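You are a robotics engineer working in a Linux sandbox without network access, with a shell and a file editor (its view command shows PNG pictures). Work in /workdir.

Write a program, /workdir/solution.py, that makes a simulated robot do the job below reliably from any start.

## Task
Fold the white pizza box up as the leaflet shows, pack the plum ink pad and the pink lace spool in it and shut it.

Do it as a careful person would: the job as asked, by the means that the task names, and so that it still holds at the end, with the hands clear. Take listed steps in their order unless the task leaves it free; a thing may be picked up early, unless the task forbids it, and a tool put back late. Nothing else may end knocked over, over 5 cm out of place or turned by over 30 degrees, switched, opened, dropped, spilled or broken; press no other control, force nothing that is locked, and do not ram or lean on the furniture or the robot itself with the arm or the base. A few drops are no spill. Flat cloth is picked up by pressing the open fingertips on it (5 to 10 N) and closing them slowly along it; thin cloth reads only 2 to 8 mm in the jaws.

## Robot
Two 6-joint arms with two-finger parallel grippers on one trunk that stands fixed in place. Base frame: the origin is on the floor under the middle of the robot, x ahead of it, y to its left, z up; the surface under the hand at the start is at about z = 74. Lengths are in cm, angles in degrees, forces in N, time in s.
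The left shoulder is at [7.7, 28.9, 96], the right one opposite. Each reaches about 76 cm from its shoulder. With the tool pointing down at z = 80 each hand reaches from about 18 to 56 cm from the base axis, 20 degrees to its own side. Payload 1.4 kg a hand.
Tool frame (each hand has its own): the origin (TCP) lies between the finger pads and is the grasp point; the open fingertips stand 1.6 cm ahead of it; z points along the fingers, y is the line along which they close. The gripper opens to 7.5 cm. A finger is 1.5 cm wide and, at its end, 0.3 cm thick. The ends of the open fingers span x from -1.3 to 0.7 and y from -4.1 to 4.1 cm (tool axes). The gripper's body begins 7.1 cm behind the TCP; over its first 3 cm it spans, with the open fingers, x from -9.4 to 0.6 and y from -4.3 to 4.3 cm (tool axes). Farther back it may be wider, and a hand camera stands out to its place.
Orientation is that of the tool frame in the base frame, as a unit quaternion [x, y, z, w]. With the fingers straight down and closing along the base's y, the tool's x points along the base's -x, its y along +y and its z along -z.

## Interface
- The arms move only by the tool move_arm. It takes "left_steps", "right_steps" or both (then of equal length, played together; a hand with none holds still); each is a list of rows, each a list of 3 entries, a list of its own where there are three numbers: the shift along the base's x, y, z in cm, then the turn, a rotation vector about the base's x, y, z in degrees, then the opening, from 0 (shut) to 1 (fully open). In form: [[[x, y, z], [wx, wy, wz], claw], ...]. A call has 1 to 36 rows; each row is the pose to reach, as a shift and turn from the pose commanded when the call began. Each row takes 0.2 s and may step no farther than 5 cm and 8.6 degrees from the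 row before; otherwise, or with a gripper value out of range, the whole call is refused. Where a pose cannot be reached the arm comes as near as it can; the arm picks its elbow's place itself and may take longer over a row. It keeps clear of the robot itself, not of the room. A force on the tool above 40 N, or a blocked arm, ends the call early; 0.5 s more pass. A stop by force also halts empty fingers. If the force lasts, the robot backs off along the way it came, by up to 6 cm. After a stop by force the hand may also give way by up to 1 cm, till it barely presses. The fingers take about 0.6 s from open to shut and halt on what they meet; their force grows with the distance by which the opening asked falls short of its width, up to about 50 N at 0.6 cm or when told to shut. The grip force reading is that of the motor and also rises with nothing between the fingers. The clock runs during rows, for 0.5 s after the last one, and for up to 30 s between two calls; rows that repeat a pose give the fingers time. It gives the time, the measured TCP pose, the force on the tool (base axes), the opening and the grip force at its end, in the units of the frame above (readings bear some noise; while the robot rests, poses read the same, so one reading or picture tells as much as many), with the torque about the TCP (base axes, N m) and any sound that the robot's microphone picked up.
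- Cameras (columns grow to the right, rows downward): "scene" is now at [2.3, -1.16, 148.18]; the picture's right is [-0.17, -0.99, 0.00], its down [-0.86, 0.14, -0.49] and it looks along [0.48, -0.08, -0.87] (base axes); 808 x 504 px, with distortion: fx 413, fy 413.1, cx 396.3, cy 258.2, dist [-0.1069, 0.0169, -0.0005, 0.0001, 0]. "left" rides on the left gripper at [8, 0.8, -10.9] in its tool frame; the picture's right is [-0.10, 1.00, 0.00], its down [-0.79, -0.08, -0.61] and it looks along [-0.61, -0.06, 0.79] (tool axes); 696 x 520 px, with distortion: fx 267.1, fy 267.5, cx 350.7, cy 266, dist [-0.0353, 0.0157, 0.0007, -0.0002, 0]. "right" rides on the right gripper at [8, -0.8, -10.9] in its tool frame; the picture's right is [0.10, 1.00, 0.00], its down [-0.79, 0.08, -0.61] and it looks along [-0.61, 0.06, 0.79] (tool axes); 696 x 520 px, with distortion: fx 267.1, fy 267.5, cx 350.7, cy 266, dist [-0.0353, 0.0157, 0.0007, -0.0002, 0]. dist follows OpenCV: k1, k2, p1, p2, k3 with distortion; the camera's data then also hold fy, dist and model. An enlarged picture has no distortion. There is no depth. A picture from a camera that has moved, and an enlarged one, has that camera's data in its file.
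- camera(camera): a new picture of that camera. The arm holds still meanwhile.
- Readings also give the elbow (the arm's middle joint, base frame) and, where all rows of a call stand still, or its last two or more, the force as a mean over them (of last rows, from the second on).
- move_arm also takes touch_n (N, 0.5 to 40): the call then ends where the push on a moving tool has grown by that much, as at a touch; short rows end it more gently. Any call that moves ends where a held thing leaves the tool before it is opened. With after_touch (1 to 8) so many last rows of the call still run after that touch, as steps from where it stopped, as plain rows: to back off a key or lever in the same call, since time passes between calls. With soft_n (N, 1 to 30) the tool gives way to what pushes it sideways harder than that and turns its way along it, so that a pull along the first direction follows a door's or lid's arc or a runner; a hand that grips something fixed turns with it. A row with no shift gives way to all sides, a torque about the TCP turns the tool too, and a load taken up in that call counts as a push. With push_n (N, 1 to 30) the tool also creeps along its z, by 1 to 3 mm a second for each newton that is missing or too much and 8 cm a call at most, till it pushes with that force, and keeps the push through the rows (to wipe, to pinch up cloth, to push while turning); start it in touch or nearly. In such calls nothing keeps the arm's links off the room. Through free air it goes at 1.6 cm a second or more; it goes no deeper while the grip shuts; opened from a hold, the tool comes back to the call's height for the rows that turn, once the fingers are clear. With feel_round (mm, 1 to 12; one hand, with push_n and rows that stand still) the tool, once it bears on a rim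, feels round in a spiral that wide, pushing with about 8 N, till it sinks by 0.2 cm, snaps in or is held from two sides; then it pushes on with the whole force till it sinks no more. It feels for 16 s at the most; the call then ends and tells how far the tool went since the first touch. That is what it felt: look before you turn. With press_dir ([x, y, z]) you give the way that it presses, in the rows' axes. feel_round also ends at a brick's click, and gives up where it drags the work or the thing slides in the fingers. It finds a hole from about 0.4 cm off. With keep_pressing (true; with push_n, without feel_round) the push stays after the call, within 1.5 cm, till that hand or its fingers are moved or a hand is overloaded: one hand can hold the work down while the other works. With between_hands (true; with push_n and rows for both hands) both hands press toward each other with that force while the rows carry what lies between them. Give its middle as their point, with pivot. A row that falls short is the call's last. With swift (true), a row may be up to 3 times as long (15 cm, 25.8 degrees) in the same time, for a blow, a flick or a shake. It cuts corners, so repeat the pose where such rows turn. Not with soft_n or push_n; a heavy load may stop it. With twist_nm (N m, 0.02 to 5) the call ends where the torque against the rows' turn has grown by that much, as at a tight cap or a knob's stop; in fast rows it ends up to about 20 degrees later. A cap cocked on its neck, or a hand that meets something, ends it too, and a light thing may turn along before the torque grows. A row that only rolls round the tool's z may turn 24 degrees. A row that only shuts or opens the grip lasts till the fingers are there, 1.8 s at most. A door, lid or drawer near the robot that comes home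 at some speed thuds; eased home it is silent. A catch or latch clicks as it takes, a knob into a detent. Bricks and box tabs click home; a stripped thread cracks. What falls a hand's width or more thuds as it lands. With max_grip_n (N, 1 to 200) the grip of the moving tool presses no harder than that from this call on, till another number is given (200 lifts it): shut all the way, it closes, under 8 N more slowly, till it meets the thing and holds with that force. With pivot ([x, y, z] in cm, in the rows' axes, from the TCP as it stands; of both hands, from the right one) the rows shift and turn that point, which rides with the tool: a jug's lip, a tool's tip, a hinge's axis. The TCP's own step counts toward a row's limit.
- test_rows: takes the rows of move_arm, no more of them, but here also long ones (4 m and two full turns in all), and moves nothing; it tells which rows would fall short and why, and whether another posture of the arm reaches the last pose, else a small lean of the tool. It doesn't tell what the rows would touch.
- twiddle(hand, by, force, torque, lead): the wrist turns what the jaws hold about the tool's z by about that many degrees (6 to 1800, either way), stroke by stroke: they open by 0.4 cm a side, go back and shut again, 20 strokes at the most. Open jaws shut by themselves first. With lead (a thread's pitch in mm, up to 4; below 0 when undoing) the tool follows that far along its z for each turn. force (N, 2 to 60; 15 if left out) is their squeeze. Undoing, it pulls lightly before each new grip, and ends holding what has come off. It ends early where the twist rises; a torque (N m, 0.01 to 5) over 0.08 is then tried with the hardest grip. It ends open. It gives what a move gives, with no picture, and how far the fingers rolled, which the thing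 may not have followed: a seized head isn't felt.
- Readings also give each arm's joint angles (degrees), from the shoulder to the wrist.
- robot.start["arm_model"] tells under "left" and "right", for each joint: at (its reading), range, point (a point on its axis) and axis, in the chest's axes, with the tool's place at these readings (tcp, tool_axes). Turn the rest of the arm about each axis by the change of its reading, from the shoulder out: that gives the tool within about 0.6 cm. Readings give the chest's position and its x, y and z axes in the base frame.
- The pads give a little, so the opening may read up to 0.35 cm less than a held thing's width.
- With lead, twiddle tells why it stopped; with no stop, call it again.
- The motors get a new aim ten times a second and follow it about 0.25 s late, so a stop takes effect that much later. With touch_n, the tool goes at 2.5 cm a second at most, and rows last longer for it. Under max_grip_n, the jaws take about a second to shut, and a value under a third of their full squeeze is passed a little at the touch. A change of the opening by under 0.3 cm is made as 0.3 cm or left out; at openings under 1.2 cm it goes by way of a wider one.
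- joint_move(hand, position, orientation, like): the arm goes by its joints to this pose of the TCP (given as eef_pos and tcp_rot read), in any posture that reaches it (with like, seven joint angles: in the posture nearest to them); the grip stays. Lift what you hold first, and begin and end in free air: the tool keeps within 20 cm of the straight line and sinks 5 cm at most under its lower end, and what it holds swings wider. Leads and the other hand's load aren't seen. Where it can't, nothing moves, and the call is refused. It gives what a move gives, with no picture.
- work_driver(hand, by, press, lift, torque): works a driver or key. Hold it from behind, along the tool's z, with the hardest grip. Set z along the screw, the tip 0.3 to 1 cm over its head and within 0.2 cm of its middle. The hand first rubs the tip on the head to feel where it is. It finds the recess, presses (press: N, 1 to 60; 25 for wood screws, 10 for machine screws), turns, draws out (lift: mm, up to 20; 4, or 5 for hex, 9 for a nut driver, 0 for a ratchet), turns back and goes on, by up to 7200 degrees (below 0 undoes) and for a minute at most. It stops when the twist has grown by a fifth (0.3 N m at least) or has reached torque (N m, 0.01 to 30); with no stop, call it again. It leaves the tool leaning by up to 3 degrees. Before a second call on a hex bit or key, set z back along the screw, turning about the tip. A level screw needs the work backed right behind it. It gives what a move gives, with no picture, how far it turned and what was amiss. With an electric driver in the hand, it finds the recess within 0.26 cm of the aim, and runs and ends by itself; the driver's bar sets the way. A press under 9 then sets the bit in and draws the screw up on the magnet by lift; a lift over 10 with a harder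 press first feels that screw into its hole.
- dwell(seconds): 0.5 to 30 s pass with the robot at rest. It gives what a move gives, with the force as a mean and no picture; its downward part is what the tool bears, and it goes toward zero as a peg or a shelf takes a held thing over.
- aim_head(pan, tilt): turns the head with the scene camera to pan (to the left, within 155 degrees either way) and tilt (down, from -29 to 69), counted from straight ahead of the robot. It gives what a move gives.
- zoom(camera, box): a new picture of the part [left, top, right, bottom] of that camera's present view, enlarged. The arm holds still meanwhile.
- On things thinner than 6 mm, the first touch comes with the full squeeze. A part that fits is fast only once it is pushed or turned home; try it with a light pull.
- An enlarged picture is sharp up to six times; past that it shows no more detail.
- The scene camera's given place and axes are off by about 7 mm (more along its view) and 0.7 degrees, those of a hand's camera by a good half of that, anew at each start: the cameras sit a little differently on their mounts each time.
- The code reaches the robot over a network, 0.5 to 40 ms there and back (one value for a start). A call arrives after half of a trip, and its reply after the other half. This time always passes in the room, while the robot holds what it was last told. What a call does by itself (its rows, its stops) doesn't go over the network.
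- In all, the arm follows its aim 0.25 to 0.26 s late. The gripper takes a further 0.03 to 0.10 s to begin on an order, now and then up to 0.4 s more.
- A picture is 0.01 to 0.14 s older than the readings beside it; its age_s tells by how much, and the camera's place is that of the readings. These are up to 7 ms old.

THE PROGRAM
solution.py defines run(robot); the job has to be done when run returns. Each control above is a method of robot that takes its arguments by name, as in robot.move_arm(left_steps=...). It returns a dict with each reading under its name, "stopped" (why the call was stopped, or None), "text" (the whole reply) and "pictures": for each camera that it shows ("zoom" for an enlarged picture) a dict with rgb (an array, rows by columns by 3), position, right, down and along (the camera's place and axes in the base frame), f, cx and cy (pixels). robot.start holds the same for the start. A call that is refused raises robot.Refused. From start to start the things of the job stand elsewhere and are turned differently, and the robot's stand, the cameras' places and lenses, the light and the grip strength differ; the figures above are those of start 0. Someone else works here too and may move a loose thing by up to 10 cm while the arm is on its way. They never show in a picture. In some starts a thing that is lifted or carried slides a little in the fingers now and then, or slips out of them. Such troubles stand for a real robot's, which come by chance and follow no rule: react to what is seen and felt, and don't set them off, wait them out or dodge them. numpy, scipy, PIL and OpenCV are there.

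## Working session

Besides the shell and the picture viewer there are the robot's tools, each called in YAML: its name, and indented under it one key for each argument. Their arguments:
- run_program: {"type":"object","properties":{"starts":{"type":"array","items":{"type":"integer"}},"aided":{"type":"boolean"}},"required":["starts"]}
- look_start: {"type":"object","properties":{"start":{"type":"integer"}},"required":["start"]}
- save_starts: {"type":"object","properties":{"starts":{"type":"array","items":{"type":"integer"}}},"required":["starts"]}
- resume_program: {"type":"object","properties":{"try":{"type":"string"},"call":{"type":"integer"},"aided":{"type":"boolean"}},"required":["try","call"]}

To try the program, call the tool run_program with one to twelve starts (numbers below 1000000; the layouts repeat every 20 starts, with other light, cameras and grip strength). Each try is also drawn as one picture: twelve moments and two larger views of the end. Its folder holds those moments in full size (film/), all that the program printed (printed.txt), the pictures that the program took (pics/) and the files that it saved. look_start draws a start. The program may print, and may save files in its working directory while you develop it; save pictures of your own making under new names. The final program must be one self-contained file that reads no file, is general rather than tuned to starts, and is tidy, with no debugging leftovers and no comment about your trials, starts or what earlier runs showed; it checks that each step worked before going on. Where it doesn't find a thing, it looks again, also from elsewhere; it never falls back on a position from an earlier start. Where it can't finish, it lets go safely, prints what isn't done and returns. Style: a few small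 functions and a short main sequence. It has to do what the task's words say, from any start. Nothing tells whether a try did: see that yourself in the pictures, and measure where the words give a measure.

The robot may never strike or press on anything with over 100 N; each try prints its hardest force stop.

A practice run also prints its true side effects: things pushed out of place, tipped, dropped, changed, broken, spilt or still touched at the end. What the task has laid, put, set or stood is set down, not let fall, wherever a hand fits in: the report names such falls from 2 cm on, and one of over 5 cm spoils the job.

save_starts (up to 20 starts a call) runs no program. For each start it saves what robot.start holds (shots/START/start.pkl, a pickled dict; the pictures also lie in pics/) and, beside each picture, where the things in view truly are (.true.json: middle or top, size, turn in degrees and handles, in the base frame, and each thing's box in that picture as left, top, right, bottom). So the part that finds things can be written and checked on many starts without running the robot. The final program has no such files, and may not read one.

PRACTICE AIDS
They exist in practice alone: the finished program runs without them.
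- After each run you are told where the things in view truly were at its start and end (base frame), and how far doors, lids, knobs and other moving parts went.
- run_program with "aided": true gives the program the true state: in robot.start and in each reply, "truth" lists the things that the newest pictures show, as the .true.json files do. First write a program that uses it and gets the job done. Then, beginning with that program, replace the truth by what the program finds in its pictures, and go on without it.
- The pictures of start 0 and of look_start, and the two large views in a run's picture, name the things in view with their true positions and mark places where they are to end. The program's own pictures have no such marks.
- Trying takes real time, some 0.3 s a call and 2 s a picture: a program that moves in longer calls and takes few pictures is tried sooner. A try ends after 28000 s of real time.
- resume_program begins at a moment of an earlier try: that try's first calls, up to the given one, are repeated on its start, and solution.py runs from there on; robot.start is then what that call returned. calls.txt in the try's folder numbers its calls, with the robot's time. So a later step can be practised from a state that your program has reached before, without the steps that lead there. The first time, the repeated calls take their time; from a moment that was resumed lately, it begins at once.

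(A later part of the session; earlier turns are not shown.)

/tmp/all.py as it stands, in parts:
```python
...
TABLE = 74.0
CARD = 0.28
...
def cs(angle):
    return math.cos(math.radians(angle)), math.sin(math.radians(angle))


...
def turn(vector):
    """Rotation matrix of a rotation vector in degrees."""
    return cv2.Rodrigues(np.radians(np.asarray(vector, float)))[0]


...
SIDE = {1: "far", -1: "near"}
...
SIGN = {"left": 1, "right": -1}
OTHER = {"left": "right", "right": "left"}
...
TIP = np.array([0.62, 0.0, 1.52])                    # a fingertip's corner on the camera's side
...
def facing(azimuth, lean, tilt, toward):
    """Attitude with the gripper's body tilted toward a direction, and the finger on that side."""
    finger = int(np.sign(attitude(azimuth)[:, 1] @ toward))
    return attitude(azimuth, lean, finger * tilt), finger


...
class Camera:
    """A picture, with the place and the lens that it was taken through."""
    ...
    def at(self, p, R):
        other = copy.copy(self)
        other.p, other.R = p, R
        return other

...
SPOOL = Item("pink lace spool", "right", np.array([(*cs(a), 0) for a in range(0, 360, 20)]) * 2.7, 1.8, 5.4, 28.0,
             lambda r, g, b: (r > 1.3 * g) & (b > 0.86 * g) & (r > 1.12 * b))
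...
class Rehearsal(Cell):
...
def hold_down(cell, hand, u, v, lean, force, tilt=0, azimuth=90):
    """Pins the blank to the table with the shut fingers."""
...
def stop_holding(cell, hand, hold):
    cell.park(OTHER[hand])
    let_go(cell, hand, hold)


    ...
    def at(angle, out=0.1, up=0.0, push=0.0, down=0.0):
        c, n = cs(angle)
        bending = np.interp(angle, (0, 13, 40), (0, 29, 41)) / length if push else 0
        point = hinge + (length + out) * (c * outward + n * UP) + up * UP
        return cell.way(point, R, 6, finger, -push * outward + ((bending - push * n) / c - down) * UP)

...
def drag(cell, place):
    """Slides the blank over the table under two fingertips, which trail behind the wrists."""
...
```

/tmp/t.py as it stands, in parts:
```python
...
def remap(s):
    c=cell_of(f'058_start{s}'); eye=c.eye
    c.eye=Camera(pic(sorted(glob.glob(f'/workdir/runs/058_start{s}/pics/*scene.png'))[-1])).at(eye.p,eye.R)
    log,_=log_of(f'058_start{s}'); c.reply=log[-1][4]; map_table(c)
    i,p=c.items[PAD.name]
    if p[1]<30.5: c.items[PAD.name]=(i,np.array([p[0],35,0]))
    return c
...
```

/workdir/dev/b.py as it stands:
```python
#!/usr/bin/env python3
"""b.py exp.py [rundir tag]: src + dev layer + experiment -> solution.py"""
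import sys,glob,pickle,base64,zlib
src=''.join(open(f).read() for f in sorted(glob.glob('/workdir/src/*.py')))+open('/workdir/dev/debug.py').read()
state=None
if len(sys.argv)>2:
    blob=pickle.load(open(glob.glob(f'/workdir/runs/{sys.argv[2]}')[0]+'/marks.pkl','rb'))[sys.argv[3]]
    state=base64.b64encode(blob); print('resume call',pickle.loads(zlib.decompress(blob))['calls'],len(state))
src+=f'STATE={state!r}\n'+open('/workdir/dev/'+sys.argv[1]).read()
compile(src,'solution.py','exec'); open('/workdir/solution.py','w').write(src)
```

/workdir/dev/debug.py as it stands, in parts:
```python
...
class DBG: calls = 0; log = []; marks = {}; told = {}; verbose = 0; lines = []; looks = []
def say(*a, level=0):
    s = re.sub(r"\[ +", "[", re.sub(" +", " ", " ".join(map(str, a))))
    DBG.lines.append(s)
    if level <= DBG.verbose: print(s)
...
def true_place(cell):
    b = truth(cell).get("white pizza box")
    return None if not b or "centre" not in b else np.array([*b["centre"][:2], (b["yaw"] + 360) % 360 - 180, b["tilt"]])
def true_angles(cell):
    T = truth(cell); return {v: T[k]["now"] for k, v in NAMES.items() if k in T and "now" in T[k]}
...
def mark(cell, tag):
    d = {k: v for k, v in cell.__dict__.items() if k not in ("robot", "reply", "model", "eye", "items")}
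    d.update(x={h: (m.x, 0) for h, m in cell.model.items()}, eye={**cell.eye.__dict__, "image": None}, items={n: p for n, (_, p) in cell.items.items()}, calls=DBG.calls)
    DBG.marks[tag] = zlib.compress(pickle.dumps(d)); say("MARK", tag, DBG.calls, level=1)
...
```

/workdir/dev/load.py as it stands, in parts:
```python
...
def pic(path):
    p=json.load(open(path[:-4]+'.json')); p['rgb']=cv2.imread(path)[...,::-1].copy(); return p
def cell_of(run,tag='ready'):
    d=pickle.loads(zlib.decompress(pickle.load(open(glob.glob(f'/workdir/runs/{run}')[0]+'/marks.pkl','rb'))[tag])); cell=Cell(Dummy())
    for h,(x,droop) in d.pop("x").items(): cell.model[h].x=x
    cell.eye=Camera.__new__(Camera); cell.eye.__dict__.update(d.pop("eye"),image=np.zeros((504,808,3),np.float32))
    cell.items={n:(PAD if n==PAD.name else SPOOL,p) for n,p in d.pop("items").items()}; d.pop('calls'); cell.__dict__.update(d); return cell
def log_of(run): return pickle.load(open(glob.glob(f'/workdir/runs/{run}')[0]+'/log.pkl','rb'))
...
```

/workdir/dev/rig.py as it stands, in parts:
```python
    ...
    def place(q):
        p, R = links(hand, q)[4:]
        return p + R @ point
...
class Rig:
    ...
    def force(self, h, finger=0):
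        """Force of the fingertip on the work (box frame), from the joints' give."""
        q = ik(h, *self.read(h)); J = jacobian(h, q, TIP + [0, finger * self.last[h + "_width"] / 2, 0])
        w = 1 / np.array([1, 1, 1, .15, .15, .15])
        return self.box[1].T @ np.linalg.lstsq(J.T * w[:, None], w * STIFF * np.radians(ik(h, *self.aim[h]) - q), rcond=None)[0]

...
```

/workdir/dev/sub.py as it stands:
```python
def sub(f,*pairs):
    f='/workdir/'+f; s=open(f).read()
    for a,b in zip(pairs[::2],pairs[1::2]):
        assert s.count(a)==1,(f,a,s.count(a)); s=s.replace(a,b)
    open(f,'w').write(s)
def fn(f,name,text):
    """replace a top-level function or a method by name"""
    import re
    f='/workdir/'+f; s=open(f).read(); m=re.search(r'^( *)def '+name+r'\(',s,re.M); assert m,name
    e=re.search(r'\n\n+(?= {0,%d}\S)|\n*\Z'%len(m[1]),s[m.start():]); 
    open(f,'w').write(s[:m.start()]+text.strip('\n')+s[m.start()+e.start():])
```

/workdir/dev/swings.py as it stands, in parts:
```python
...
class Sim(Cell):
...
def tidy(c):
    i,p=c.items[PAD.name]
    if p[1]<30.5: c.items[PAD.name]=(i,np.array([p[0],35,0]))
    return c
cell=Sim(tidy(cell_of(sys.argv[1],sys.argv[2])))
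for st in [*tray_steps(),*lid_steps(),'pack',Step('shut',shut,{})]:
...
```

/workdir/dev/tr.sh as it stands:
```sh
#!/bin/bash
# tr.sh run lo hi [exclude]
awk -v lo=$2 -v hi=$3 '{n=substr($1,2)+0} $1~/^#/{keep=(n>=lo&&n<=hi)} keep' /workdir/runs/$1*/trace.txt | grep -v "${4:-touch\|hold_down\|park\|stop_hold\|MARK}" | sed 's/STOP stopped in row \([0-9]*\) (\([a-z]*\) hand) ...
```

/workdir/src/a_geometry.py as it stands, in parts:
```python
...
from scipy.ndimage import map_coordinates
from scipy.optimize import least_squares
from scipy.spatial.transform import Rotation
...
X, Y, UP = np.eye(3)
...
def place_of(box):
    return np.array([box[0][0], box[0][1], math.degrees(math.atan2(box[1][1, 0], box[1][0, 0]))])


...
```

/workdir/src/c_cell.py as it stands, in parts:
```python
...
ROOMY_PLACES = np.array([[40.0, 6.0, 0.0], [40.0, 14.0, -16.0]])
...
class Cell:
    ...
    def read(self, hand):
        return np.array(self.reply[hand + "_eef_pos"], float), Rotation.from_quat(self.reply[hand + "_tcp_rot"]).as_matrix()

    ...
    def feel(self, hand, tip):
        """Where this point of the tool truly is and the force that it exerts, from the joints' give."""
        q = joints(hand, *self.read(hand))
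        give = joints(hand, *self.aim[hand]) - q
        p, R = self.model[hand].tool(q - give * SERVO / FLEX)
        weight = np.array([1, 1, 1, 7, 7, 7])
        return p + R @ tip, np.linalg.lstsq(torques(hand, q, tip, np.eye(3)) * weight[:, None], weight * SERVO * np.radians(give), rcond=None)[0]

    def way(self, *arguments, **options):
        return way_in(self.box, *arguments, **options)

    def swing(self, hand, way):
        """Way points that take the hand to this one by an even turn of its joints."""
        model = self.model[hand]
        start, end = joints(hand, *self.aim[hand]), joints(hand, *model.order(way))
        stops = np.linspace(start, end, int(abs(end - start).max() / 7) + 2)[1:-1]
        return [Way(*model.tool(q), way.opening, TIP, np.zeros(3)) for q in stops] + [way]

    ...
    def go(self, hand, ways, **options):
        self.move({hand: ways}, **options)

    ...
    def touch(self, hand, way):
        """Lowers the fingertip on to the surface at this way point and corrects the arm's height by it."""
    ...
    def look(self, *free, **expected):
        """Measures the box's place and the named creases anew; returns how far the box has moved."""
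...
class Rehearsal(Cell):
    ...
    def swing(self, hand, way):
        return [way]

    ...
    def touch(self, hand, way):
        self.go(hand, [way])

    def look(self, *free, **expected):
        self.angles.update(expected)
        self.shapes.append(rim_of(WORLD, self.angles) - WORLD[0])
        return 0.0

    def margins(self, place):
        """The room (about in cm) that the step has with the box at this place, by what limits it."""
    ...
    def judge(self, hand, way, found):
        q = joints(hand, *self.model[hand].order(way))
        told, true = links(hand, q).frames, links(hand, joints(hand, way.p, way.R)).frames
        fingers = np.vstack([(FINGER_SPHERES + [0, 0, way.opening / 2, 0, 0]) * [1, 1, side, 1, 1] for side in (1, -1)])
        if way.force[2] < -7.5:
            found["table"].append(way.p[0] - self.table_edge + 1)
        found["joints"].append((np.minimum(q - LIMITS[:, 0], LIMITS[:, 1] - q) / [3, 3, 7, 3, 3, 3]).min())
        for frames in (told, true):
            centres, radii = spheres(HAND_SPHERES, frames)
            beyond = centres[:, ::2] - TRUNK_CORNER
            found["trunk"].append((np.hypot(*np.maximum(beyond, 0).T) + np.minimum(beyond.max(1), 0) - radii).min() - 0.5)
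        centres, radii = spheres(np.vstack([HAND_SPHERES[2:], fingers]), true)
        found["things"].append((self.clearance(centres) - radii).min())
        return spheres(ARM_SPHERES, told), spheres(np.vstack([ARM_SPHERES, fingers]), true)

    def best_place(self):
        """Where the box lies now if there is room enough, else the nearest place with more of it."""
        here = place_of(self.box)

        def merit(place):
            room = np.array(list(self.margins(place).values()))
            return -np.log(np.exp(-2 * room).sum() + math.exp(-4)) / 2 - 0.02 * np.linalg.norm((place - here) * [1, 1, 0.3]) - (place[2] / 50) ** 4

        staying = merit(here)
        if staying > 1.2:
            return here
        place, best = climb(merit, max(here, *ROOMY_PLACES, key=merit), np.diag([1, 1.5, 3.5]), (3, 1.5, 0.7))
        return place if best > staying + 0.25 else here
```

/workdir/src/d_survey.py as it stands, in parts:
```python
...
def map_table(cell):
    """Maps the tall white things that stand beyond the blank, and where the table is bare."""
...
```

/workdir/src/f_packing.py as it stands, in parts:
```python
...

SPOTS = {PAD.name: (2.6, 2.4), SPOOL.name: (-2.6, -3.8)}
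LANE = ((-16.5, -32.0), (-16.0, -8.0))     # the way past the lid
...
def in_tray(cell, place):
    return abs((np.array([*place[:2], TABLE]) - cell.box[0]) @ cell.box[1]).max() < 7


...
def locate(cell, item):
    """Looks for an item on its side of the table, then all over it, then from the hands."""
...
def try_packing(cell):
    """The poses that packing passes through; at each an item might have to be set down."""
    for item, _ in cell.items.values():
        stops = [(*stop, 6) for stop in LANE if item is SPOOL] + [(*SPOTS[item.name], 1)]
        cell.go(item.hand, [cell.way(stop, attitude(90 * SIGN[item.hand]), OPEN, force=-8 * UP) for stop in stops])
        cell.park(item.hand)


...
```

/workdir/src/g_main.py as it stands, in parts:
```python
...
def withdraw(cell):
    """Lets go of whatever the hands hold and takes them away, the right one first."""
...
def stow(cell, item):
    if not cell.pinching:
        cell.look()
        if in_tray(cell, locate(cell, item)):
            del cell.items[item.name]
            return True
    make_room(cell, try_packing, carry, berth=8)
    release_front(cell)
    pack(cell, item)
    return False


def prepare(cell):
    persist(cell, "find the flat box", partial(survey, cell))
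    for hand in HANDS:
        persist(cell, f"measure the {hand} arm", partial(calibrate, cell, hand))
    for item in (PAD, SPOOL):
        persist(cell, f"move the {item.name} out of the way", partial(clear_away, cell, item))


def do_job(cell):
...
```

```bash
cd /workdir && cat > /tmp/e.py <<'E'
exec(open('/workdir/dev/sub.py').read())
fn('src/c_cell.py','best_place','''    def best_place(self):
        """Where the box lies now if there is room enough, else the nearest place with more of it."""
        here = place_of(self.box)

        def crowding(place):
            room = np.array(list(self.margins(place).values()))
            return np.log(np.exp(-2 * room).sum() + math.exp(-4)) / 2 + 0.02 * np.linalg.norm((place - here) * [1, 1, 0.3]) + (place[2] / 40) ** 4

        staying = crowding(here)
        if staying < -1.2:
            return here
        start = min(here, *ROOMY_PLACES, key=crowding)
        simplex = np.vstack([start, start + np.diag([4, -5, 10])])
        best = minimize(crowding, start, method="Nelder-Mead", options=dict(initial_simplex=simplex, maxfev=70, xatol=0.4, fatol=0.03))
        return best.x if best.fun < staying - 0.25 else here
''')
sub('src/a_geometry.py','import least_squares','import least_squares, minimize')
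sub('src/c_cell.py','''        if way.force[2] < -7.5:
            found["table"].append(way.p[0] - self.table_edge + 1)
''','''        found["table"].append(2 + (way.p[0] - self.table_edge - 1) * np.clip(-way.force[2] / 8, 0, 1))
''')
sub('src/f_packing.py','''    """The poses that packing passes through; at each an item might have to be set down."""''','''    """The poses that packing passes through; the weight of the item keeps them over the table."""''','OPEN, force=-8 * UP)','OPEN, force=-1.5 * UP)')
sub('dev/swings.py','cell=Sim(tidy(cell_of(sys.argv[1],sys.argv[2])))','''def remap(run):
    c=cell_of(run); eye=c.eye
    c.eye=Camera(pic(sorted(glob.glob(f'/workdir/runs/{run}/pics/*scene.png'))[-1])).at(eye.p,eye.R)
    c.reply=log_of(run)[0][-1][4]; map_table(c); return c
cell=Sim(tidy(remap(sys.argv[1])))''')
E
python3 /tmp/e.py; for s in 21 22 26 28; do echo == $s; python3 dev/swings.py "058_start$s" ready | grep -B1 '^  \|^pack' | grep -v '^--'; done
```

```text
== 21
fold the near wing in [42. 19. -8.] {}
   fold_wing right box 2.4@10/13 things 14.5@7 trunk 7.6@12
fold the flap in [39. 15. 14.] {}
pack [40.35 11.2  10.56] {'table': 3.5, 'things': 3.3, 'joints': 4.2, 'trunk': 3.3, 'arms': 9.0}
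   bring left box 1.5@12/16 things 7.4@15 trunk 11.8@0
   bring right box 1.8@38/41 things 11.7@40 trunk 3.0@29
== 22
fold the flap in [39. 14. 13.] {}
pack [39.57 10.15 11.06] {'table': 4.9, 'things': 4.3, 'joints': 4.1, 'trunk': 4.4, 'arms': 9.0}
   bring left box 1.7@13/17 things 12.2@16 trunk 15.0@0
   bring right box 1.8@44/47 things 15.0@46 trunk 5.2@35
== 26
fold the flap in [41. 16. 11.] {}
pack [44.17  7.3  18.43] {'table': 1.4, 'things': 2.1, 'joints': 2.6, 'trunk': 10.0, 'arms': 9.0}
   bring left box 1.7@19/25 things 19.6@24 trunk 21.6@14
   bring right box 0.8@13/39 things 25.0@0 trunk 10.9@28
== 28
fold the flap in [42. 10.  8.] {}
pack [41.78  5.34 13.27] {'table': 2.9, 'things': 4.5, 'joints': 3.6, 'trunk': 6.9, 'arms': 9.0}
   bring left box 1.7@16/20 things 21.7@19 trunk 19.7@0
   bring right box 1.8@34/37 things 23.6@0 trunk 9.0@25
```

```bash
cd /workdir && cat > /tmp/e.py <<'E'
exec(open('/workdir/dev/sub.py').read())
fn('src/f_packing.py','in_tray','''def is_packed(cell, item, place):
    """Whether the item lies in the tray, clear of where the wings and the flap come down."""
    u, v, _ = ((item.rim @ turn(place[2] * UP).T + [*place[:2], TABLE] - cell.box[0]) @ cell.box[1]).T
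    return abs(u).max() < 7.8 and v.min() > -8.2 and v.max() < 6.8
''')
sub('src/f_packing.py','(2.6, 2.4), SPOOL','(2.6, 2.1), SPOOL')
sub('src/g_main.py','in_tray(cell, locate(cell, item))','is_packed(cell, item, locate(cell, item))')
E
python3 /tmp/e.py; cat > dev/x3.py <<'E'
def experiment(cell):
    DBG.verbose=-1
    try: prepare(cell); do_job(cell); print("ALL DONE", DBG.calls)
    except Unfinished as why: withdraw(cell); print("UNFINISHED", why, DBG.calls)
E
python3 dev/b.py x3.py
```

```text
(no output)
```

run_program:
  starts: [23,24]
  aided: true

```text
start 23: the program ran to its end; ended at 916 s after 426 calls; force stops 0; side effects: none; picture: runs/078_start23/film.png
truly, at the start (base frame, cm): white pizza box middle [33.2, -2.0, 74.1], turned -173.0 degrees; plum ink pad middle [32.8, 25.6, 74.8], turned -114.0 degrees; white pizza box inside top [33.2, -2.2, 74.3], turned -173.0 degrees; pink lace spool middle [30.4, -40.6, 74.9], turned -97.0 degrees; white pizza box right back ear middle [23.5, -13.6, 74.1], turned to 0.0 degrees (shut 90.0, open 0.0); white pizza box back wall middle [34.5, -12.2, 74.1], turned to -0.0 degrees (shut 90.0, open 0.0); white pizza box right lid wing middle [25.8, -23.5, 74.1], turned to 0.0 degrees (shut 90.0, open 0.0); white pizza box lid middle [35.7, -22.0, 74.1], turned to 0.0 degrees (shut 90.0, open 0.0); white pizza box right front ear middle [20.9, 7.0, 74.1], turned to -0.0 degrees (shut 90.0, open 0.0); white pizza box front wall middle [31.9, 8.3, 74.1], turned to -0.0 degrees (shut 90.0, open 0.0); white pizza box wall top middle [31.6, 11.0, 74.1], turned to -0.0 degrees (shut 90.0, open 0.0); white pizza box inner wall middle [31.2, 13.6, 74.1], turned to 0.0 degrees (shut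 90.0, open 0.0); white pizza box right side middle [22.2, -3.4, 74.1], turned to 0.0 degrees (shut 90.0, open 0.0); white pizza box lid flap middle [36.8, -31.2, 74.1], turned to 0.0 degrees (shut 90.0, open 0.0); white pizza box left lid wing middle [45.7, -21.0, 74.1], turned to 0.0 degrees (shut 90.0, open 0.0); white pizza box left back ear middle [45.4, -10.8, 74.1], turned to 0.0 degrees (shut 90.0, open 0.0)
truly, at the end (base frame, cm): white pizza box middle [38.9, 3.8, 74.2], turned 175.0 degrees; plum ink pad middle [29.4, 35.8, 74.8], turned -90.0 degrees; white pizza box inside top [38.9, 3.6, 74.3], turned 175.0 degrees; pink lace spool middle [30.4, -40.6, 74.9], turned -97.0 degrees; white pizza box lid flap middle [36.4, -25.6, 74.2], turned to 0.0 degrees (shut 90.0, open 0.0); pink t-shirt middle [51.5, 45.7, 76.2], its own corners (two of the hem, then the upper outer ends) [[53.8, 40.6, 74.3], [50.9, 46.1, 74.2], [57.7, 48.9, 74.1], [40.0, 41.3, 74.1]], the middle of its top edge [48.0, 50.2, 74.2], 22% lying open; white pizza box inner wall middle [40.3, 19.5, 74.2], turned to -0.0 degrees (shut 90.0, open 0.0); white pizza box right front ear middle [30.1, 15.1, 76.3], turned to -1.0 degrees (shut 90.0, open 0.0); white pizza box lid middle [37.2, -16.3, 74.1], turned to 0.0 degrees (shut 90.0, open 0.0); white pizza box right lid wing middle [27.1, -15.7, 74.2], turned to 0.1 degrees (shut 90.0, open 0.0); white pizza box wall top middle [40.0, 16.8, 74.2], turned to -0.1 degrees (shut 90.0, open 0.0); white pizza box left lid wing middle [47.1, -17.4, 74.2], turned to 0.1 degrees (shut 90.0, open 0.0); white pizza box front wall middle [39.8, 14.1, 74.2], turned to 0.1 degrees (shut 90.0, open 0.0); white pizza box left front ear middle [50.1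, 12.7, 76.7], turned to -39.3 degrees (shut 90.0, open 0.0); white pizza box right back ear middle [28.3, -5.6, 76.3], turned to -1.0 degrees (shut 90.0, open 0.0); white pizza box back wall middle [38.0, -6.5, 74.1], turned to -0.0 degrees (shut 90.0, open 0.0)
truly, parts that move: white pizza box right back ear turns from 90 (shut) to 0 (open) degrees: 0 at the start, -3.5 to 0.1 on the way, -1 at the end; white pizza box back wall turns from 90 (shut) to 0 (open) degrees: -0 at the start, -0 to -0 on the way, -0 at the end; white pizza box right lid wing turns from 90 (shut) to 0 (open) degrees: 0 at the start, 0 to 0.1 on the way, 0.1 at the end; white pizza box lid turns from 90 (shut) to 0 (open) degrees: 0 at the start, 0 to 0 on the way, 0 at the end; white pizza box right front ear turns from 90 (shut) to 0 (open) degrees: -0 at the start, -3.5 to -0 on the way, -1 at the end; white pizza box front wall turns from 90 (shut) to 0 (open) degrees: -0 at the start, -0 to 0.1 on the way, 0.1 at the end; white pizza box wall top turns from 90 (shut) to 0 (open) degrees: -0 at the start, -0.1 to -0 on the way, -0.1 at the end; white pizza box inner wall turns from 90 (shut) to 0 (open) degrees: 0 at the start, 0 to 0 on the way, -0 at the end
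UNFINISHED stand the near side up 426

start 24: the program ran to its end; ended at 659 s after 315 calls; force stops 1, the hardest at 40 N; side effects: none; picture: runs/078_start24/film.png
truly, at the start (base frame, cm): white pizza box middle [42.4, -6.3, 74.1], turned -180.0 degrees; plum ink pad middle [50.5, 22.3, 74.8], turned -97.0 degrees; white pizza box inside top [42.4, -6.5, 74.3], turned -180.0 degrees; pink lace spool middle [53.0, -41.4, 74.9], turned -101.0 degrees; white pizza box right back ear middle [31.4, -16.6, 74.1], turned to 0.0 degrees (shut 90.0, open 0.0); white pizza box back wall middle [42.4, -16.7, 74.1], turned to -0.0 degrees (shut 90.0, open 0.0); white pizza box right lid wing middle [32.4, -26.8, 74.1], turned to 0.0 degrees (shut 90.0, open 0.0); white pizza box lid middle [42.5, -26.5, 74.1], turned to 0.0 degrees (shut 90.0, open 0.0); white pizza box right side middle [31.4, -6.3, 74.1], turned to 0.0 degrees (shut 90.0, open 0.0); white pizza box lid flap middle [42.5, -35.8, 74.1], turned to 0.0 degrees (shut 90.0, open 0.0); white pizza box left back ear middle [53.5, -16.6, 74.1], turned to 0.0 degrees (shut 90.0, open 0.0); white pizza box left lid wing middle [52.5, -26.7, 74.1], turned to 0.0 degrees (shut 90.0, open 0.0); white pizza box left side middle [53.5, -6.3, 74.1], turned to 0.0 degrees (shut 90.0, open 0.0); white pizza box right front ear middle [31.3, 4.1, 74.1], turned to -0.0 degrees (shut 90.0, open 0.0); white pizza box front wall middle [42.4, 4.0, 74.1], turned to -0.0 degrees (shut 90.0, open 0.0); white pizza box wall top middle [42.4, 6.7, 74.1], turned to -0.0 degrees (shut 90.0, open 0.0)
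truly, at the end (base frame, cm): white pizza box middle [40.9, 0.8, 74.2], turned 178.0 degrees; plum ink pad middle [50.5, 35.6, 74.8], turned -91.0 degrees; white pizza box inside top [40.8, 0.7, 74.3], turned 178.0 degrees; pink lace spool middle [53.0, -41.4, 74.9], turned -101.0 degrees; white pizza box lid flap middle [39.9, -28.6, 74.2], turned to 0.0 degrees (shut 90.0, open 0.0); white pizza box right lid wing middle [30.1, -19.2, 74.2], turned to 0.1 degrees (shut 90.0, open 0.0); white pizza box lid middle [40.2, -19.3, 74.1], turned to 0.0 degrees (shut 90.0, open 0.0); white pizza box inner wall middle [41.4, 16.6, 74.2], turned to 0.0 degrees (shut 90.0, open 0.0); white pizza box right front ear middle [31.3, 11.7, 76.2], turned to -0.0 degrees (shut 90.0, open 0.0); white pizza box left lid wing middle [50.2, -19.9, 74.2], turned to 0.1 degrees (shut 90.0, open 0.0); white pizza box wall top middle [41.3, 13.9, 74.2], turned to -0.0 degrees (shut 90.0, open 0.0); white pizza box right back ear middle [30.6, -9.1, 76.2], turned to 0.0 degrees (shut 90.0, open 0.0); white pizza box front wall middle [41.2, 11.2, 74.2], turned to 0.0 degrees (shut 90.0, open 0.0); white pizza box back wall middle [40.5, -9.5, 74.1], turned to -0.0 degrees (shut 90.0, open 0.0); pink t-shirt middle [66.5, 45.7, 76.2], its own corners (two of the hem, then the upper outer ends) [[68.8, 40.6, 74.3], [65.9, 46.1, 74.2], [72.7, 48.9, 74.1], [55.0, 41.3, 74.1]], the middle of its top edge [63.0, 50.2, 74.2], 22% lying open; white pizza box left front ear middle [51.5, 10.3, 76.7], turned to -39.6 degrees (shut 90.0, open 0.0)
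truly, parts that move: white pizza box right back ear turns from 90 (shut) to 0 (open) degrees: 0 at the start, 0 to 0 on the way, 0 at the end; white pizza box back wall turns from 90 (shut) to 0 (open) degrees: -0 at the start, -0 to -0 on the way, -0 at the end; white pizza box right lid wing turns from 90 (shut) to 0 (open) degrees: 0 at the start, 0 to 0.1 on the way, 0.1 at the end; white pizza box lid turns from 90 (shut) to 0 (open) degrees: 0 at the start, 0 to 0 on the way, 0 at the end; white pizza box right side turns from 90 (shut) to 0 (open) degrees: 0 at the start, 0 to 120.1 on the way, 59.4 at the end; white pizza box lid flap turns from 90 (shut) to 0 (open) degrees: 0 at the start, 0 to 0 on the way, 0 at the end; white pizza box left back ear turns from 90 (shut) to 0 (open) degrees: 0 at the start, -72.1 to 0 on the way, -39.7 at the end; white pizza box left lid wing turns from 90 (shut) to 0 (open) degrees: 0 at the start, 0 to 0.1 on the way, 0.1 at the end
UNFINISHED stand the near side up 315
```

```bash
cd /workdir; for s in 23 24; do echo == $s; grep -n "==\|Stopped\|calls" runs/078_start$s/trace.txt | cut -c1-140; done; dev/tr.sh 078_start24 140 260 'touch\|park\|stop_hold\|MARK\|drag\|let_go' | head -70
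```

```text
== 23
3:== find the flat box #0-7
21:== measure the left arm #7-37
39:== measure the right arm #37-67
50:== move the plum ink pad out of the way #67-80
52:== move the pink lace spool out of the way #80-81
196:Stopped: out of reach
201:Stopped: out of reach
204:== lift the near side #81-216 at [41. 6. -20.] near=65/65
271:Stopped: out of reach
276:Stopped: out of reach
336:== lift the far side #216-332 at [38. 3. -4.] far=24
355:== stand the far side up #332-349 at [38. 3. -4.] far=93
432:== stand the near side up #349-424 at [38. 3. -5.] near=64
435:calls 426 real 1111s
== 24
3:== find the flat box #0-7
21:== measure the left arm #7-37
39:== measure the right arm #37-67
50:== move the plum ink pad out of the way #67-80
52:== move the pink lace spool out of the way #80-81
92:== lift the near side #81-115 at [41. -0. -9.] near=45
160:Stopped: stopped in row 9 (right hand): the force on the tool passed 
193:== lift the far side #115-204 at [38. 1. -2.] far=69
213:== stand the far side up #204-222 at [38. 1. -2.] far=93
308:== stand the near side up #222-313 at [41. 0. -1.] near=59
311:calls 315 real 809s
#142 look [39.3 0.5 -4.3] [0.2 -0.4 0.7] fit 1.00
#144 look [39.3 0.5 -4.5] [0.2 -0.4 0.5] fit 1.00
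#155 look [39.1 0.6 -3.7] [0.2 -0.4 0.3] fit 1.00
#156 hold_down<lift_side R[-6.73 -0.58 10.58]|3 w0.0 [38.9 1 -4 0 ]
#157 look [39.1 0.6 -3.7] [0.2 -0.4 0.3] fit 1.00
#158 hold_down<lift_side R[-6.75 -0.45 2.61]|4 w0.0 [38.9 1 -4 0 ]
#162 hold_down<lift_side R[-6.42 -0.81 1.46]|15 w0.0 [39 1.2 -5 0 ]
#163 flick<lift_side L[9.85 0.89 3.07]|3 w6.0 [39 1.2 -5 0 ]
#170 flick<lift_side L[11.12 0.93 1.83]|8 w6.0 [39.1 1.2 -5 0 ]
#171 flick<lift_side L[9.95 0.66 1.66]|14 w6.1 [39.1 1.2 -5 0 ]
#172 flick<lift_side L[10.46 0.58 3.73]|9 w6.0 [38.4 1.2 -4 0 ] far=5
#172 flick<lift_side STOP stopped in row 9 (right hand): the force on the tool passed its limit at 40 N (the readings are from after the []
Stopped: stopped in row 9 (right hand): the force on the tool passed 
#173 withdraw R[-7.42 -5.21 13.46]|4 w2.0 [38.2 1.3 -4 0 ]
#176 withdraw L[9.55 5.08 13.59]|2 w7.5 [38.2 1.3 -4 0 ]
#179 look [38.4 0.9 -2.9] [0.2 -0.4 1.1] fit 1.00 far=5
#180 hold_down<lift_side R[-6.75 -0.63 10.55]|2 w0.0 [38.2 1.3 -4 0 ]
#181 look [38.3 0.9 -2.9] [0.1 -0.4 1.1] fit 1.00
#182 hold_down<lift_side R[-6.65 -0.47 2.65]|3 w0.0 [38.2 1.3 -4 0 ]
#188 hold_down<lift_side R[-5.98 -0.82 1.58]|12 w0.0 [38.8 1.5 -4 0 ]
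#189 flick<lift_side L[9.77 0.87 3.05]|3 w6.0 [38.8 1.5 -4 0 ]
#196 flick<lift_side L[11.37 0.78 1.87]|8 w6.0 [38.9 1.5 -4 0 ] far=4
#197 flick<lift_side L[9.86 0.62 1.64]|12 w6.1 [38.5 1.4 -3 0 ]
#198 flick<lift_side L[3.41 1.17 4.57]|10 w6.1 [37.7 1.5 -3 0 ] far=137 ffe=-4 fbe=-4
#199 flick<lift_side L[12.03 0.71 12.16]|5 w6.0 [37.7 1.5 -3 0 ] far=70 ffe=-1 fbe=-1
#204 look [38 1.1 -1.7] [0.3 -0.4 0.3] fit 1.00 far=69
== lift the far side #115-204 at [38 1 -2.] far=69
#205 hold_down<raise_side R[-6.71 -0.62 10.57]|2 w0.0 [37.7 1.5 -2 0 ]
#206 look [38 1.1 -1.7] [0.3 -0.4 0.3] fit 1.00
#207 hold_down<raise_side R[-6.72 -0.6 2.63]|3 w0.0 [37.7 1.5 -2 0 ]
#212 hold_down<raise_side R[-6.25 -0.7 1.53]|14 w0.0 [38.1 1.9 -3 0 ]
#213 raise_side L[14.05 0.83 7.99]|2 w4.2 [38.1 1.9 -3 0 ]
#214 raise_side L[12.14 0.81 5.12]|7 w4.2 [38.1 1.9 -3 0 ] far=86
#215 raise_side L[8.95 1.08 3.77]|18 w7.3 [38.1 1.8 -3 0 ] far=147 ffe=-28 fbe=-28
#217 raise_side L[13.47 0.74 11.19]|3 w5.6 [38.1 1.8 -3 0 ] far=94 ffe=-40 fbe=-40
#222 look [38.3 1.4 -1.5] [0.2 -0.4 0.5] fit 1.00 far=93 ffe=-41/-40 fbe=-40
== stand the far side up #204-222 at [38 1 -2.] far=93
#224 look [38.3 1.4 -1.7] [0.2 -0.4 0.3] fit 1.00
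#237 look [41.3 0.5 -0.4] [0.2 -0.4 0.6] fit 1.00
#238 hold_down<raise_side L[2.48 1.6 10.58]|1 w0.0 [41.1 0.9 -1 0 ]
#239 look [41.3 0.5 -0.6] [0.2 -0.4 0.4] fit 1.00
#240 hold_down<raise_side L[2.66 1.48 2.81]|1 w0.0 [41.1 0.9 -1 0 ]
#246 hold_down<raise_side L[1.86 1.78 1.28]|21 w0.0 [41.1 0.9 -1 0 ]
#247 raise_side R[-14.46 -0.69 6.74]|3 w1.7 [41.1 0.9 -1 0 ]
#248 raise_side R[-13.15 -0.56 4.4 ]|9 w1.6 [41.1 0.9 -1 0 ]
#249 raise_side R[-8.5 -2.15 2.74]|2 w7.5 [41.1 0.9 -1 0 ] near=59
#251 raise_side R[-13.55 -0.73 11.34]|3 w5.6 [41.1 0.9 -1 0 ]
#256 look [41.2 0.5 -0.6] [0.1 -0.4 0.4] fit 1.00 near=59 nfe=0/-0 nbe=0/0
#257 hold_down<raise_side L[2.6 1.65 10.68]|4 w0.0 [41.1 0.9 -1 0 ]
#258 look [41.3 0.5 -0.6] [0.2 -0.4 0.4] fit 1.00
#259 hold_down<raise_side L[2.69 1.57 2.75]|3 w0.0 [41.1 0.9 -1 0 ]
```

```bash
cd /workdir && dev/tr.sh 078_start24 81 141 'touch\|park\|stop_hold\|MARK\|let_go' | head -40; echo; dev/tr.sh 078_start23 81 332 'touch\|park\|stop_hold\|MARK\|let_go\|drag\|withdraw' | grep -v '|[0-5] ' | head -70
```

```text
#82 drag<make_room L[-2.48 5.85 10.71]|2 w0.0 R[-2.67 -15.05 10.67]|2 w0.0 [42.4 -6.3 0 0 ]
#83 look [42.7 -6.6 0.9] [0.3 -0.4 0.9] fit 1.00
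#84 drag<make_room L[-2.52 5.7 2.7 ]|2 w0.0 R[-2.72 -15.06 2.61]|2 w0.0 [42.4 -6.3 0 0 ]
#90 drag<make_room L[-3.55 13.76 1.93]|5 w0.0 R[-7.8 -6.51 1.91]|3 w0.0 [40.3 0.1 -8 0 ]
#91 drag<make_room L[-3.72 13.84 10.52]|3 w0.0 R[-7.9 -6.45 10.41]|3 w0.0 [40.3 0.1 -8 0 ]
#93 look [40.6 -0.3 -6.9] [0.3 -0.4 1.1] fit 1.00
#94 hold_down<lift_side L[6.73 0.58 10.67]|9 w0.0 [40.3 0.1 -8 0 ]
#95 look [40.6 -0.3 -6.9] [0.3 -0.4 1.1] fit 1.00
#96 hold_down<lift_side L[6.8 0.54 2.66]|2 w0.0 [40.3 0.1 -8 0 ]
#102 hold_down<lift_side L[6.07 0.69 1.24]|20 w0.0 [40.3 0.1 -8 0 ]
#103 flick<lift_side R[-9.83 -0.76 2.93]|3 w6.0 [40.3 0.1 -8 0 ]
#107 flick<lift_side R[-11.42 -1.14 1.61]|7 w6.0 [40.3 0.1 -8 0 ]
#108 flick<lift_side R[-10.01 -1.17 1.72]|14 w6.1 [40.3 0.1 -8 0 ]
#109 flick<lift_side R[-3.45 -1.06 6.78]|4 w6.0 [41.1 0.3 -10 0 ] near=120
#110 flick<lift_side R[-12.28 -0.72 12.28]|3 w6.0 [41.1 0.3 -10 0 ] near=45
#115 look [41.3 -0.1 -9 ] [0.2 -0.4 1 ] fit 1.00 near=45
== lift the near side #81-115 at [41 -0 -9.] near=45
#116 drag<make_room L[-1.21 5.5 10.64]|1 w1.8 R[-1.09 -15.25 10.62]|2 w0.0 [41.1 0.3 -10 0 ]
#117 look [41.3 -0 -9 ] [0.2 -0.3 1 ] fit 1.00
#118 drag<make_room L[-1.16 5.36 2.71]|4 w0.0 R[-1.06 -15.21 2.71]|2 w0.0 [41.1 0.3 -10 0 ]
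#126 drag<make_room L[-4.72 5.22 1.91]|2 w0.0 R[-1.69 -15.15 1.9 ]|7 w0.0 [40 0.6 -7 0 ]
#127 drag<make_room L[-4.88 5.33 10.53]|3 w0.0 R[-1.67 -15.03 10.43]|3 w0.0 [40 0.6 -7 0 ]
#129 look [40.2 0.3 -6.6] [0.2 -0.3 0.4] fit 1.00
#130 drag<make_room L[-0.58 5.48 10.66]|5 w1.5 R[-0.33 -15.32 10.68]|2 w0.0 [40 0.6 -7 0 ]
#131 look [40.2 0.2 -6.6] [0.2 -0.4 0.4] fit 1.00
#132 drag<make_room L[-0.55 5.48 2.76]|2 w0.0 R[-0.23 -15.19 2.81]|3 w0.0 [40 0.6 -7 0 ]
#139 drag<make_room L[-2.72 5.53 1.89]|3 w0.0 R[-0.65 -14.95 1.87]|7 w0.0 [39.1 0.9 -5 0 ]
#140 drag<make_room L[-2.99 5.78 10.43]|4 w0.0 R[-0.58 -14.88 10.46]|3 w0.0 [39.1 0.9 -5 0 ]

#83 look [31.9 -2.5 7.4] [-1.3 -0.5 0.4] fit 1.00
#95 look [36.4 -1.4 2.6] [-1.3 -0.5 0.6] fit 1.00
#96 hold_down<lift_side L[6.82 0.51 10.55]|6 w0.0 [37.7 -0.9 2 0 ]
#97 look [36.4 -1.4 2.6] [-1.3 -0.5 0.6] fit 1.00
#105 hold_down<lift_side L[6.12 0.67 1.19]|20 w0.0 [37.7 -0.9 2 0 ]
#109 flick<lift_side R[-11.45 -0.95 1.77]|10 w6.0 [37.6 -0.9 2 0 ]
#110 flick<lift_side R[-9.94 -1.21 1.93]|18 w6.1 [37.6 -0.9 2 0 ]
#117 look [37 -1.1 1.2] [-1.3 -0.5 0.2] fit 1.00 near=-1
#119 look [37 -1.1 1.2] [-1.3 -0.5 0.2] fit 1.00
#127 hold_down<lift_side L[6.13 0.71 1.26]|22 w0.1 [38.3 -0.6 1 0 ]
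#131 flick<lift_side R[-11.59 -0.93 1.79]|11 w6.0 [38.2 -0.6 1 0 ]
#132 flick<lift_side R[-9.88 -1.24 1.93]|22 w6.1 [38.2 -0.6 1 0 ]
#139 look [38.2 -0.9 -0.2] [-1.2 -0.5 0.8] fit 1.00 near=-2
#140 hold_down<lift_side L[7.08 0.41 10.61]|8 w0.0 [39.4 -0.4 -1 0 ]
#141 look [38.2 -0.9 -0.2] [-1.2 -0.5 0.8] fit 1.00
#149 hold_down<lift_side L[6.04 0.67 1.23]|22 w0.0 [39.4 -0.4 -1 0 ]
#153 flick<lift_side R[-11.49 -1 1.79]|16 w6.0 [39.4 -0.4 -1 0 ]
#154 flick<lift_side R[-9.79 -1.33 1.95]|28 w6.2 [39.4 -0.3 -1 0 ]
#161 look [40.1 -0.6 -2.1] [-1.3 -0.5 -0.1] fit 1.00 near=6
#163 look [40.1 -0.6 -2.1] [-1.3 -0.5 -0.1] fit 1.00
#174 look [38.8 4.8 -14.2] [-1.2 -0.6 -0.2] fit 1.00
#176 look [38.8 4.8 -14.2] [-1.2 -0.6 -0.2] fit 1.00
#188 look [38.6 6.5 -18.1] [-1.3 -0.5 -0.1] fit 1.00
#189 hold_down<lift_side L[6.98 0.35 10.57]|8 w0.0 [39.9 7 -18 0 ]
#190 look [38.6 6.5 -18.1] [-1.3 -0.5 -0.1] fit 1.00
#198 hold_down<lift_side L[6.16 0.41 1.37]|20 w0.0 [39.9 7 -18 0 ]
#204 flick<lift_side R[-11.37 -1.02 1.74]|10 w6.0 [39.9 7.1 -19 0 ] near=6
#205 flick<lift_side R[-9.57 -1.29 1.8 ]|22 w6.2 [39.9 7.1 -19 0 ]
#206 flick<lift_side R[-1.22 -3.5 5.91]|8 w6.0 [42.2 6.6 -20 0 ] near=137 nfe=-4 nbe=-4
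Stopped: out of reach
Stopped: out of reach
#216 look [41 6 -20.] [-1.3 -0.5 0 ] fit 1.00 near=65/65
== lift the near side #81-216 at [41 6 -20.] near=65/65
#218 look [41 6 -20.] [-1.3 -0.5 0 ] fit 1.00
#230 look [41 6 -19.7] [-1.3 -0.5 0.3] fit 1.00
#232 look [41 6 -19.9] [-1.3 -0.5 0.1] fit 1.00
#245 look [41 6 -19.8] [-1.2 -0.5 0.2] fit 1.00
#247 look [41 6.1 -19.6] [-1.2 -0.4 0.4] fit 1.00
#258 look [40.9 6.1 -19.4] [-1.3 -0.5 0.6] fit 1.00
#260 look [40.9 6.1 -19.6] [-1.3 -0.5 0.4] fit 1.00
#267 hold_down<lift_side R[-6.35 -1.09 1.27]|17 w0.0 [42.6 6.5 -20 0 ]
#268 flick<lift_side L[9.8 0.71 2.79]|8 w6.0 [42.6 6.5 -20 0 ]
#274 flick<lift_side L[10.46 0.71 1.86]|7 w6.0 [42.6 6.4 -20 0 ]
#275 flick<lift_side L[6.46 0.37 2.42]|12 w6.0 [42.6 6.4 -20 0 ]
#275 flick<lift_side STOP ['left hand out of reach, approached as far as the arm can: row 13 (row 13: joint 4 at its end (1 is at the shoulder); short
Stopped: out of reach
Stopped: out of reach
#281 look [41 6.4 -19.6] [-1.3 -0.5 0.4] fit 1.00 far=0
#283 look [41 6.4 -19.6] [-1.3 -0.5 0.4] fit 1.00
#295 look [39.2 4.2 -9.8] [-1.3 -0.5 0.2] fit 1.00
#297 look [39.2 4.2 -9.8] [-1.3 -0.5 0.2] fit 1.00
#308 look [38.4 3.2 -5 ] [-1.2 -0.5 0 ] fit 1.00
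#310 look [38.4 3.3 -5 ] [-1.2 -0.4 0 ] fit 1.00
#316 hold_down<lift_side R[-6.42 -0.9 1.43]|15 w0.0 [39.9 3.9 -5 0 ]
#324 flick<lift_side L[11.12 0.81 1.81]|8 w6.1 [40 3.8 -5 0 ]
#325 flick<lift_side L[9.96 0.54 1.54]|18 w6.0 [39.9 3.8 -5 0 ]
#326 flick<lift_side L[7.15 0.6 5.26]|20 w6.0 [39 3.8 -4 0 ] far=51
#332 look [37.7 3.3 -4 ] [-1.3 -0.5 -0 ] fit 1.00 far=24
== lift the far side #216-332 at [38 3 -4.] far=24
```

```bash
cd /workdir; dev/tr.sh 078_start23 81 310 'touch\|park\|stop_hold\|MARK\|let_go\|withdraw\|hold_down\|flick' | grep -v ' 10\.[0-9]*\]' | cut -c1-120| head -60
```

```text
#83 look [31.9 -2.5 7.4] [-1.3 -0.5 0.4] fit 1.00
#84 drag<make_room L[3.91 5.26 2.59]|3 w0.0 R[3.84 -15.39 2.81]|3 w0.0 [33.2 -2 7 0 ]
#92 drag<make_room L[11.54 5.29 1.83]|4 w0.0 R[7.54 -14.94 1.84]|7 w0.0 [37.7 -0.9 3 0 ]
#95 look [36.4 -1.4 2.6] [-1.3 -0.5 0.6] fit 1.00
#97 look [36.4 -1.4 2.6] [-1.3 -0.5 0.6] fit 1.00
#117 look [37 -1.1 1.2] [-1.3 -0.5 0.2] fit 1.00 near=-1
#119 look [37 -1.1 1.2] [-1.3 -0.5 0.2] fit 1.00
#139 look [38.2 -0.9 -0.2] [-1.2 -0.5 0.8] fit 1.00 near=-2
#141 look [38.2 -0.9 -0.2] [-1.2 -0.5 0.8] fit 1.00
#161 look [40.1 -0.6 -2.1] [-1.3 -0.5 -0.1] fit 1.00 near=6
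#163 look [40.1 -0.6 -2.1] [-1.3 -0.5 -0.1] fit 1.00
#164 drag<make_room L[-0.41 5.81 2.91]|2 w0.0 R[-0.48 -15.13 2.57]|2 w0.0 [41.4 -0.1 -2 0 ]
#171 drag<make_room L[-0.13 12.76 1.93]|5 w0.0 R[-7.29 -7.01 1.83]|3 w0.0 [40 5.4 -14 0 ]
#174 look [38.8 4.8 -14.2] [-1.2 -0.6 -0.2] fit 1.00
#176 look [38.8 4.8 -14.2] [-1.2 -0.6 -0.2] fit 1.00
#177 drag<make_room L[0.55 5.76 2.97]|2 w0.0 R[-0.19 -15.12 2.65]|2 w0.0 [40 5.4 -14 0 ]
#185 drag<make_room L[0.38 7.76 1.85]|7 w0.0 R[-2.48 -13.14 1.79]|8 w0.0 [39.9 7 -18 0 ]
#188 look [38.6 6.5 -18.1] [-1.3 -0.5 -0.1] fit 1.00
#190 look [38.6 6.5 -18.1] [-1.3 -0.5 -0.1] fit 1.00
Stopped: out of reach
Stopped: out of reach
#216 look [41 6 -20.] [-1.3 -0.5 0 ] fit 1.00 near=65/65
== lift the near side #81-216 at [41 6 -20.] near=65/65
#218 look [41 6 -20.] [-1.3 -0.5 0 ] fit 1.00
#219 drag<make_room L[-0.81 5.28 2.91]|2 w0.0 R[-0.42 -15.37 2.79]|2 w0.0 [42.3 6.5 -20 0 ]
#226 drag<make_room L[-4.97 4.76 1.88]|4 w0.0 R[-0.48 -15.47 1.87]|8 w0.0 [42.3 6.5 -20 0 ]
#230 look [41 6 -19.7] [-1.3 -0.5 0.3] fit 1.00
#232 look [41 6 -19.9] [-1.3 -0.5 0.1] fit 1.00
#233 drag<make_room L[-0.69 5.4 2.73]|2 w0.0 R[-0.28 -15.5 2.74]|3 w0.0 [42.3 6.5 -20 0 ]
#241 drag<make_room L[-4.87 4.73 1.97]|3 w0.0 R[-0.28 -15.63 1.94]|6 w0.0 [42.2 6.5 -20 0 ]
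#245 look [41 6 -19.8] [-1.2 -0.5 0.2] fit 1.00
#247 look [41 6.1 -19.6] [-1.2 -0.4 0.4] fit 1.00
#248 drag<make_room L[-0.53 5.12 2.64]|2 w0.0 R[-0.3 -15.34 2.86]|2 w0.0 [42.2 6.5 -20 0 ]
#254 drag<make_room L[-5.05 4.64 1.85]|5 w0.0 R[-0.36 -15.53 1.92]|3 w0.0 [42.2 6.6 -20 0 ]
#258 look [40.9 6.1 -19.4] [-1.3 -0.5 0.6] fit 1.00
#260 look [40.9 6.1 -19.6] [-1.3 -0.5 0.4] fit 1.00
Stopped: out of reach
Stopped: out of reach
#281 look [41 6.4 -19.6] [-1.3 -0.5 0.4] fit 1.00 far=0
#283 look [41 6.4 -19.6] [-1.3 -0.5 0.4] fit 1.00
#284 drag<make_room L[-0.71 4.96 2.55]|4 w0.0 R[-0.1 -15.65 2.99]|3 w0.0 [42.3 6.9 -20 0 ]
#292 drag<make_room L[-3.71 0.8 1.9 ]|5 w0.0 R[2.78 -18.92 1.93]|5 w0.0 [40.5 4.7 -10 0 ]
#295 look [39.2 4.2 -9.8] [-1.3 -0.5 0.2] fit 1.00
#297 look [39.2 4.2 -9.8] [-1.3 -0.5 0.2] fit 1.00
#298 drag<make_room L[0.25 5.1 2.88]|4 w0.0 R[0.9 -15.71 2.69]|4 w0.0 [40.5 4.7 -10 0 ]
#305 drag<make_room L[-1.56 3.54 1.89]|5 w0.0 R[2.08 -17.2 1.84]|6 w0.0 [39.6 3.7 -5 0 ]
#308 look [38.4 3.2 -5 ] [-1.2 -0.5 0 ] fit 1.00
#310 look [38.4 3.3 -5 ] [-1.2 -0.4 0 ] fit 1.00
```

```bash
cd /workdir && cat > dev/x4.py <<'E'
def show(cell, tag, *tips):
    A = true_angles(cell); out = [tag]
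    for h, tip in tips:
        p, f = cell.feel(h, tip); out.append(f"{h[0].upper()}{cell.box[1].T @ (p - cell.box[0])} F{np.round(cell.box[1].T @ f, 1)} |{np.linalg.norm(cell.reply[h + '_wrist_force']):.0f}")
    say(*out, true_place(cell), {k: round(A[k], 1) for k in ("near", "far") if k in A})
def slow_flick(cell, s, push, pin):
    hand = "left" if s > 0 else "right"; hinge, outward, length = np.array((8.65 * s, 0.3 * SIGN[hand], 0)), s * X, 4.8
    hold = hold_down(cell, OTHER[hand], pin * s, 0, 38, (9 * s, 0, -19), tilt=10)
    R, finger = facing(90 * SIGN[hand], 38, 5, outward)
    def at(angle, out=0.1, up=0.0, push=0.0, down=0.0):
        c, n = cs(angle)
        bending = np.interp(angle, (0, 13, 40), (0, 29, 41)) / length if push else 0
        point = hinge + (length + out) * (c * outward + n * UP) + up * UP
        return cell.way(point, R, 6, finger, -push * outward + ((bending - push * n) / c - down) * UP)
    tips = ((hand, at(0).tip), (OTHER[hand], TIP))
    cell.go(hand, cell.swing(hand, at(0, -0.8, 8)) + [at(0, -0.8, 1)])
    cell.touch(hand, at(0, -0.8, CARD))
    cell.go(hand, [at(0, -0.8, 0.8), at(0, 0.9, 0.8), at(0, 0.8, 0.2), at(0, 0.7, down=4)], cm=0.6); show(cell, "down", *tips)
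    cell.go(hand, [at(0, push=newton, down=4) for newton in np.linspace(1, push, 7)], cm=1); show(cell, "push", *tips)
    for angle in (0, 4, 8, 12, 16, 20, 25, 30, 35, 40):
        cell.go(hand, [at(angle, push=push * (1 + angle / 150))] * 2, cm=2); show(cell, angle, *tips)
    top = 40
    cell.go(hand, [at(top, 0, push=push / 2), at(top, 0), at(top - 15, 2.5, 1), at(top - 15, 2.5, 7)], cm=2)
    stop_holding(cell, OTHER[hand], hold)
    cell.look(**{SIDE[s]: 20}); say("rest", cell.angles[SIDE[s]])
def experiment(cell):
    DBG.verbose = 0
    drag(cell, np.array([39.0, 2, 2])); mark(cell, "dragged")
    slow_flick(cell, -1, 14, -1)
    slow_flick(cell, 1, 14, -1)
E
python3 dev/b.py x4.py 078_start23 "move the pink lace spool out of the way"
```

```text
resume call 81 90516
```

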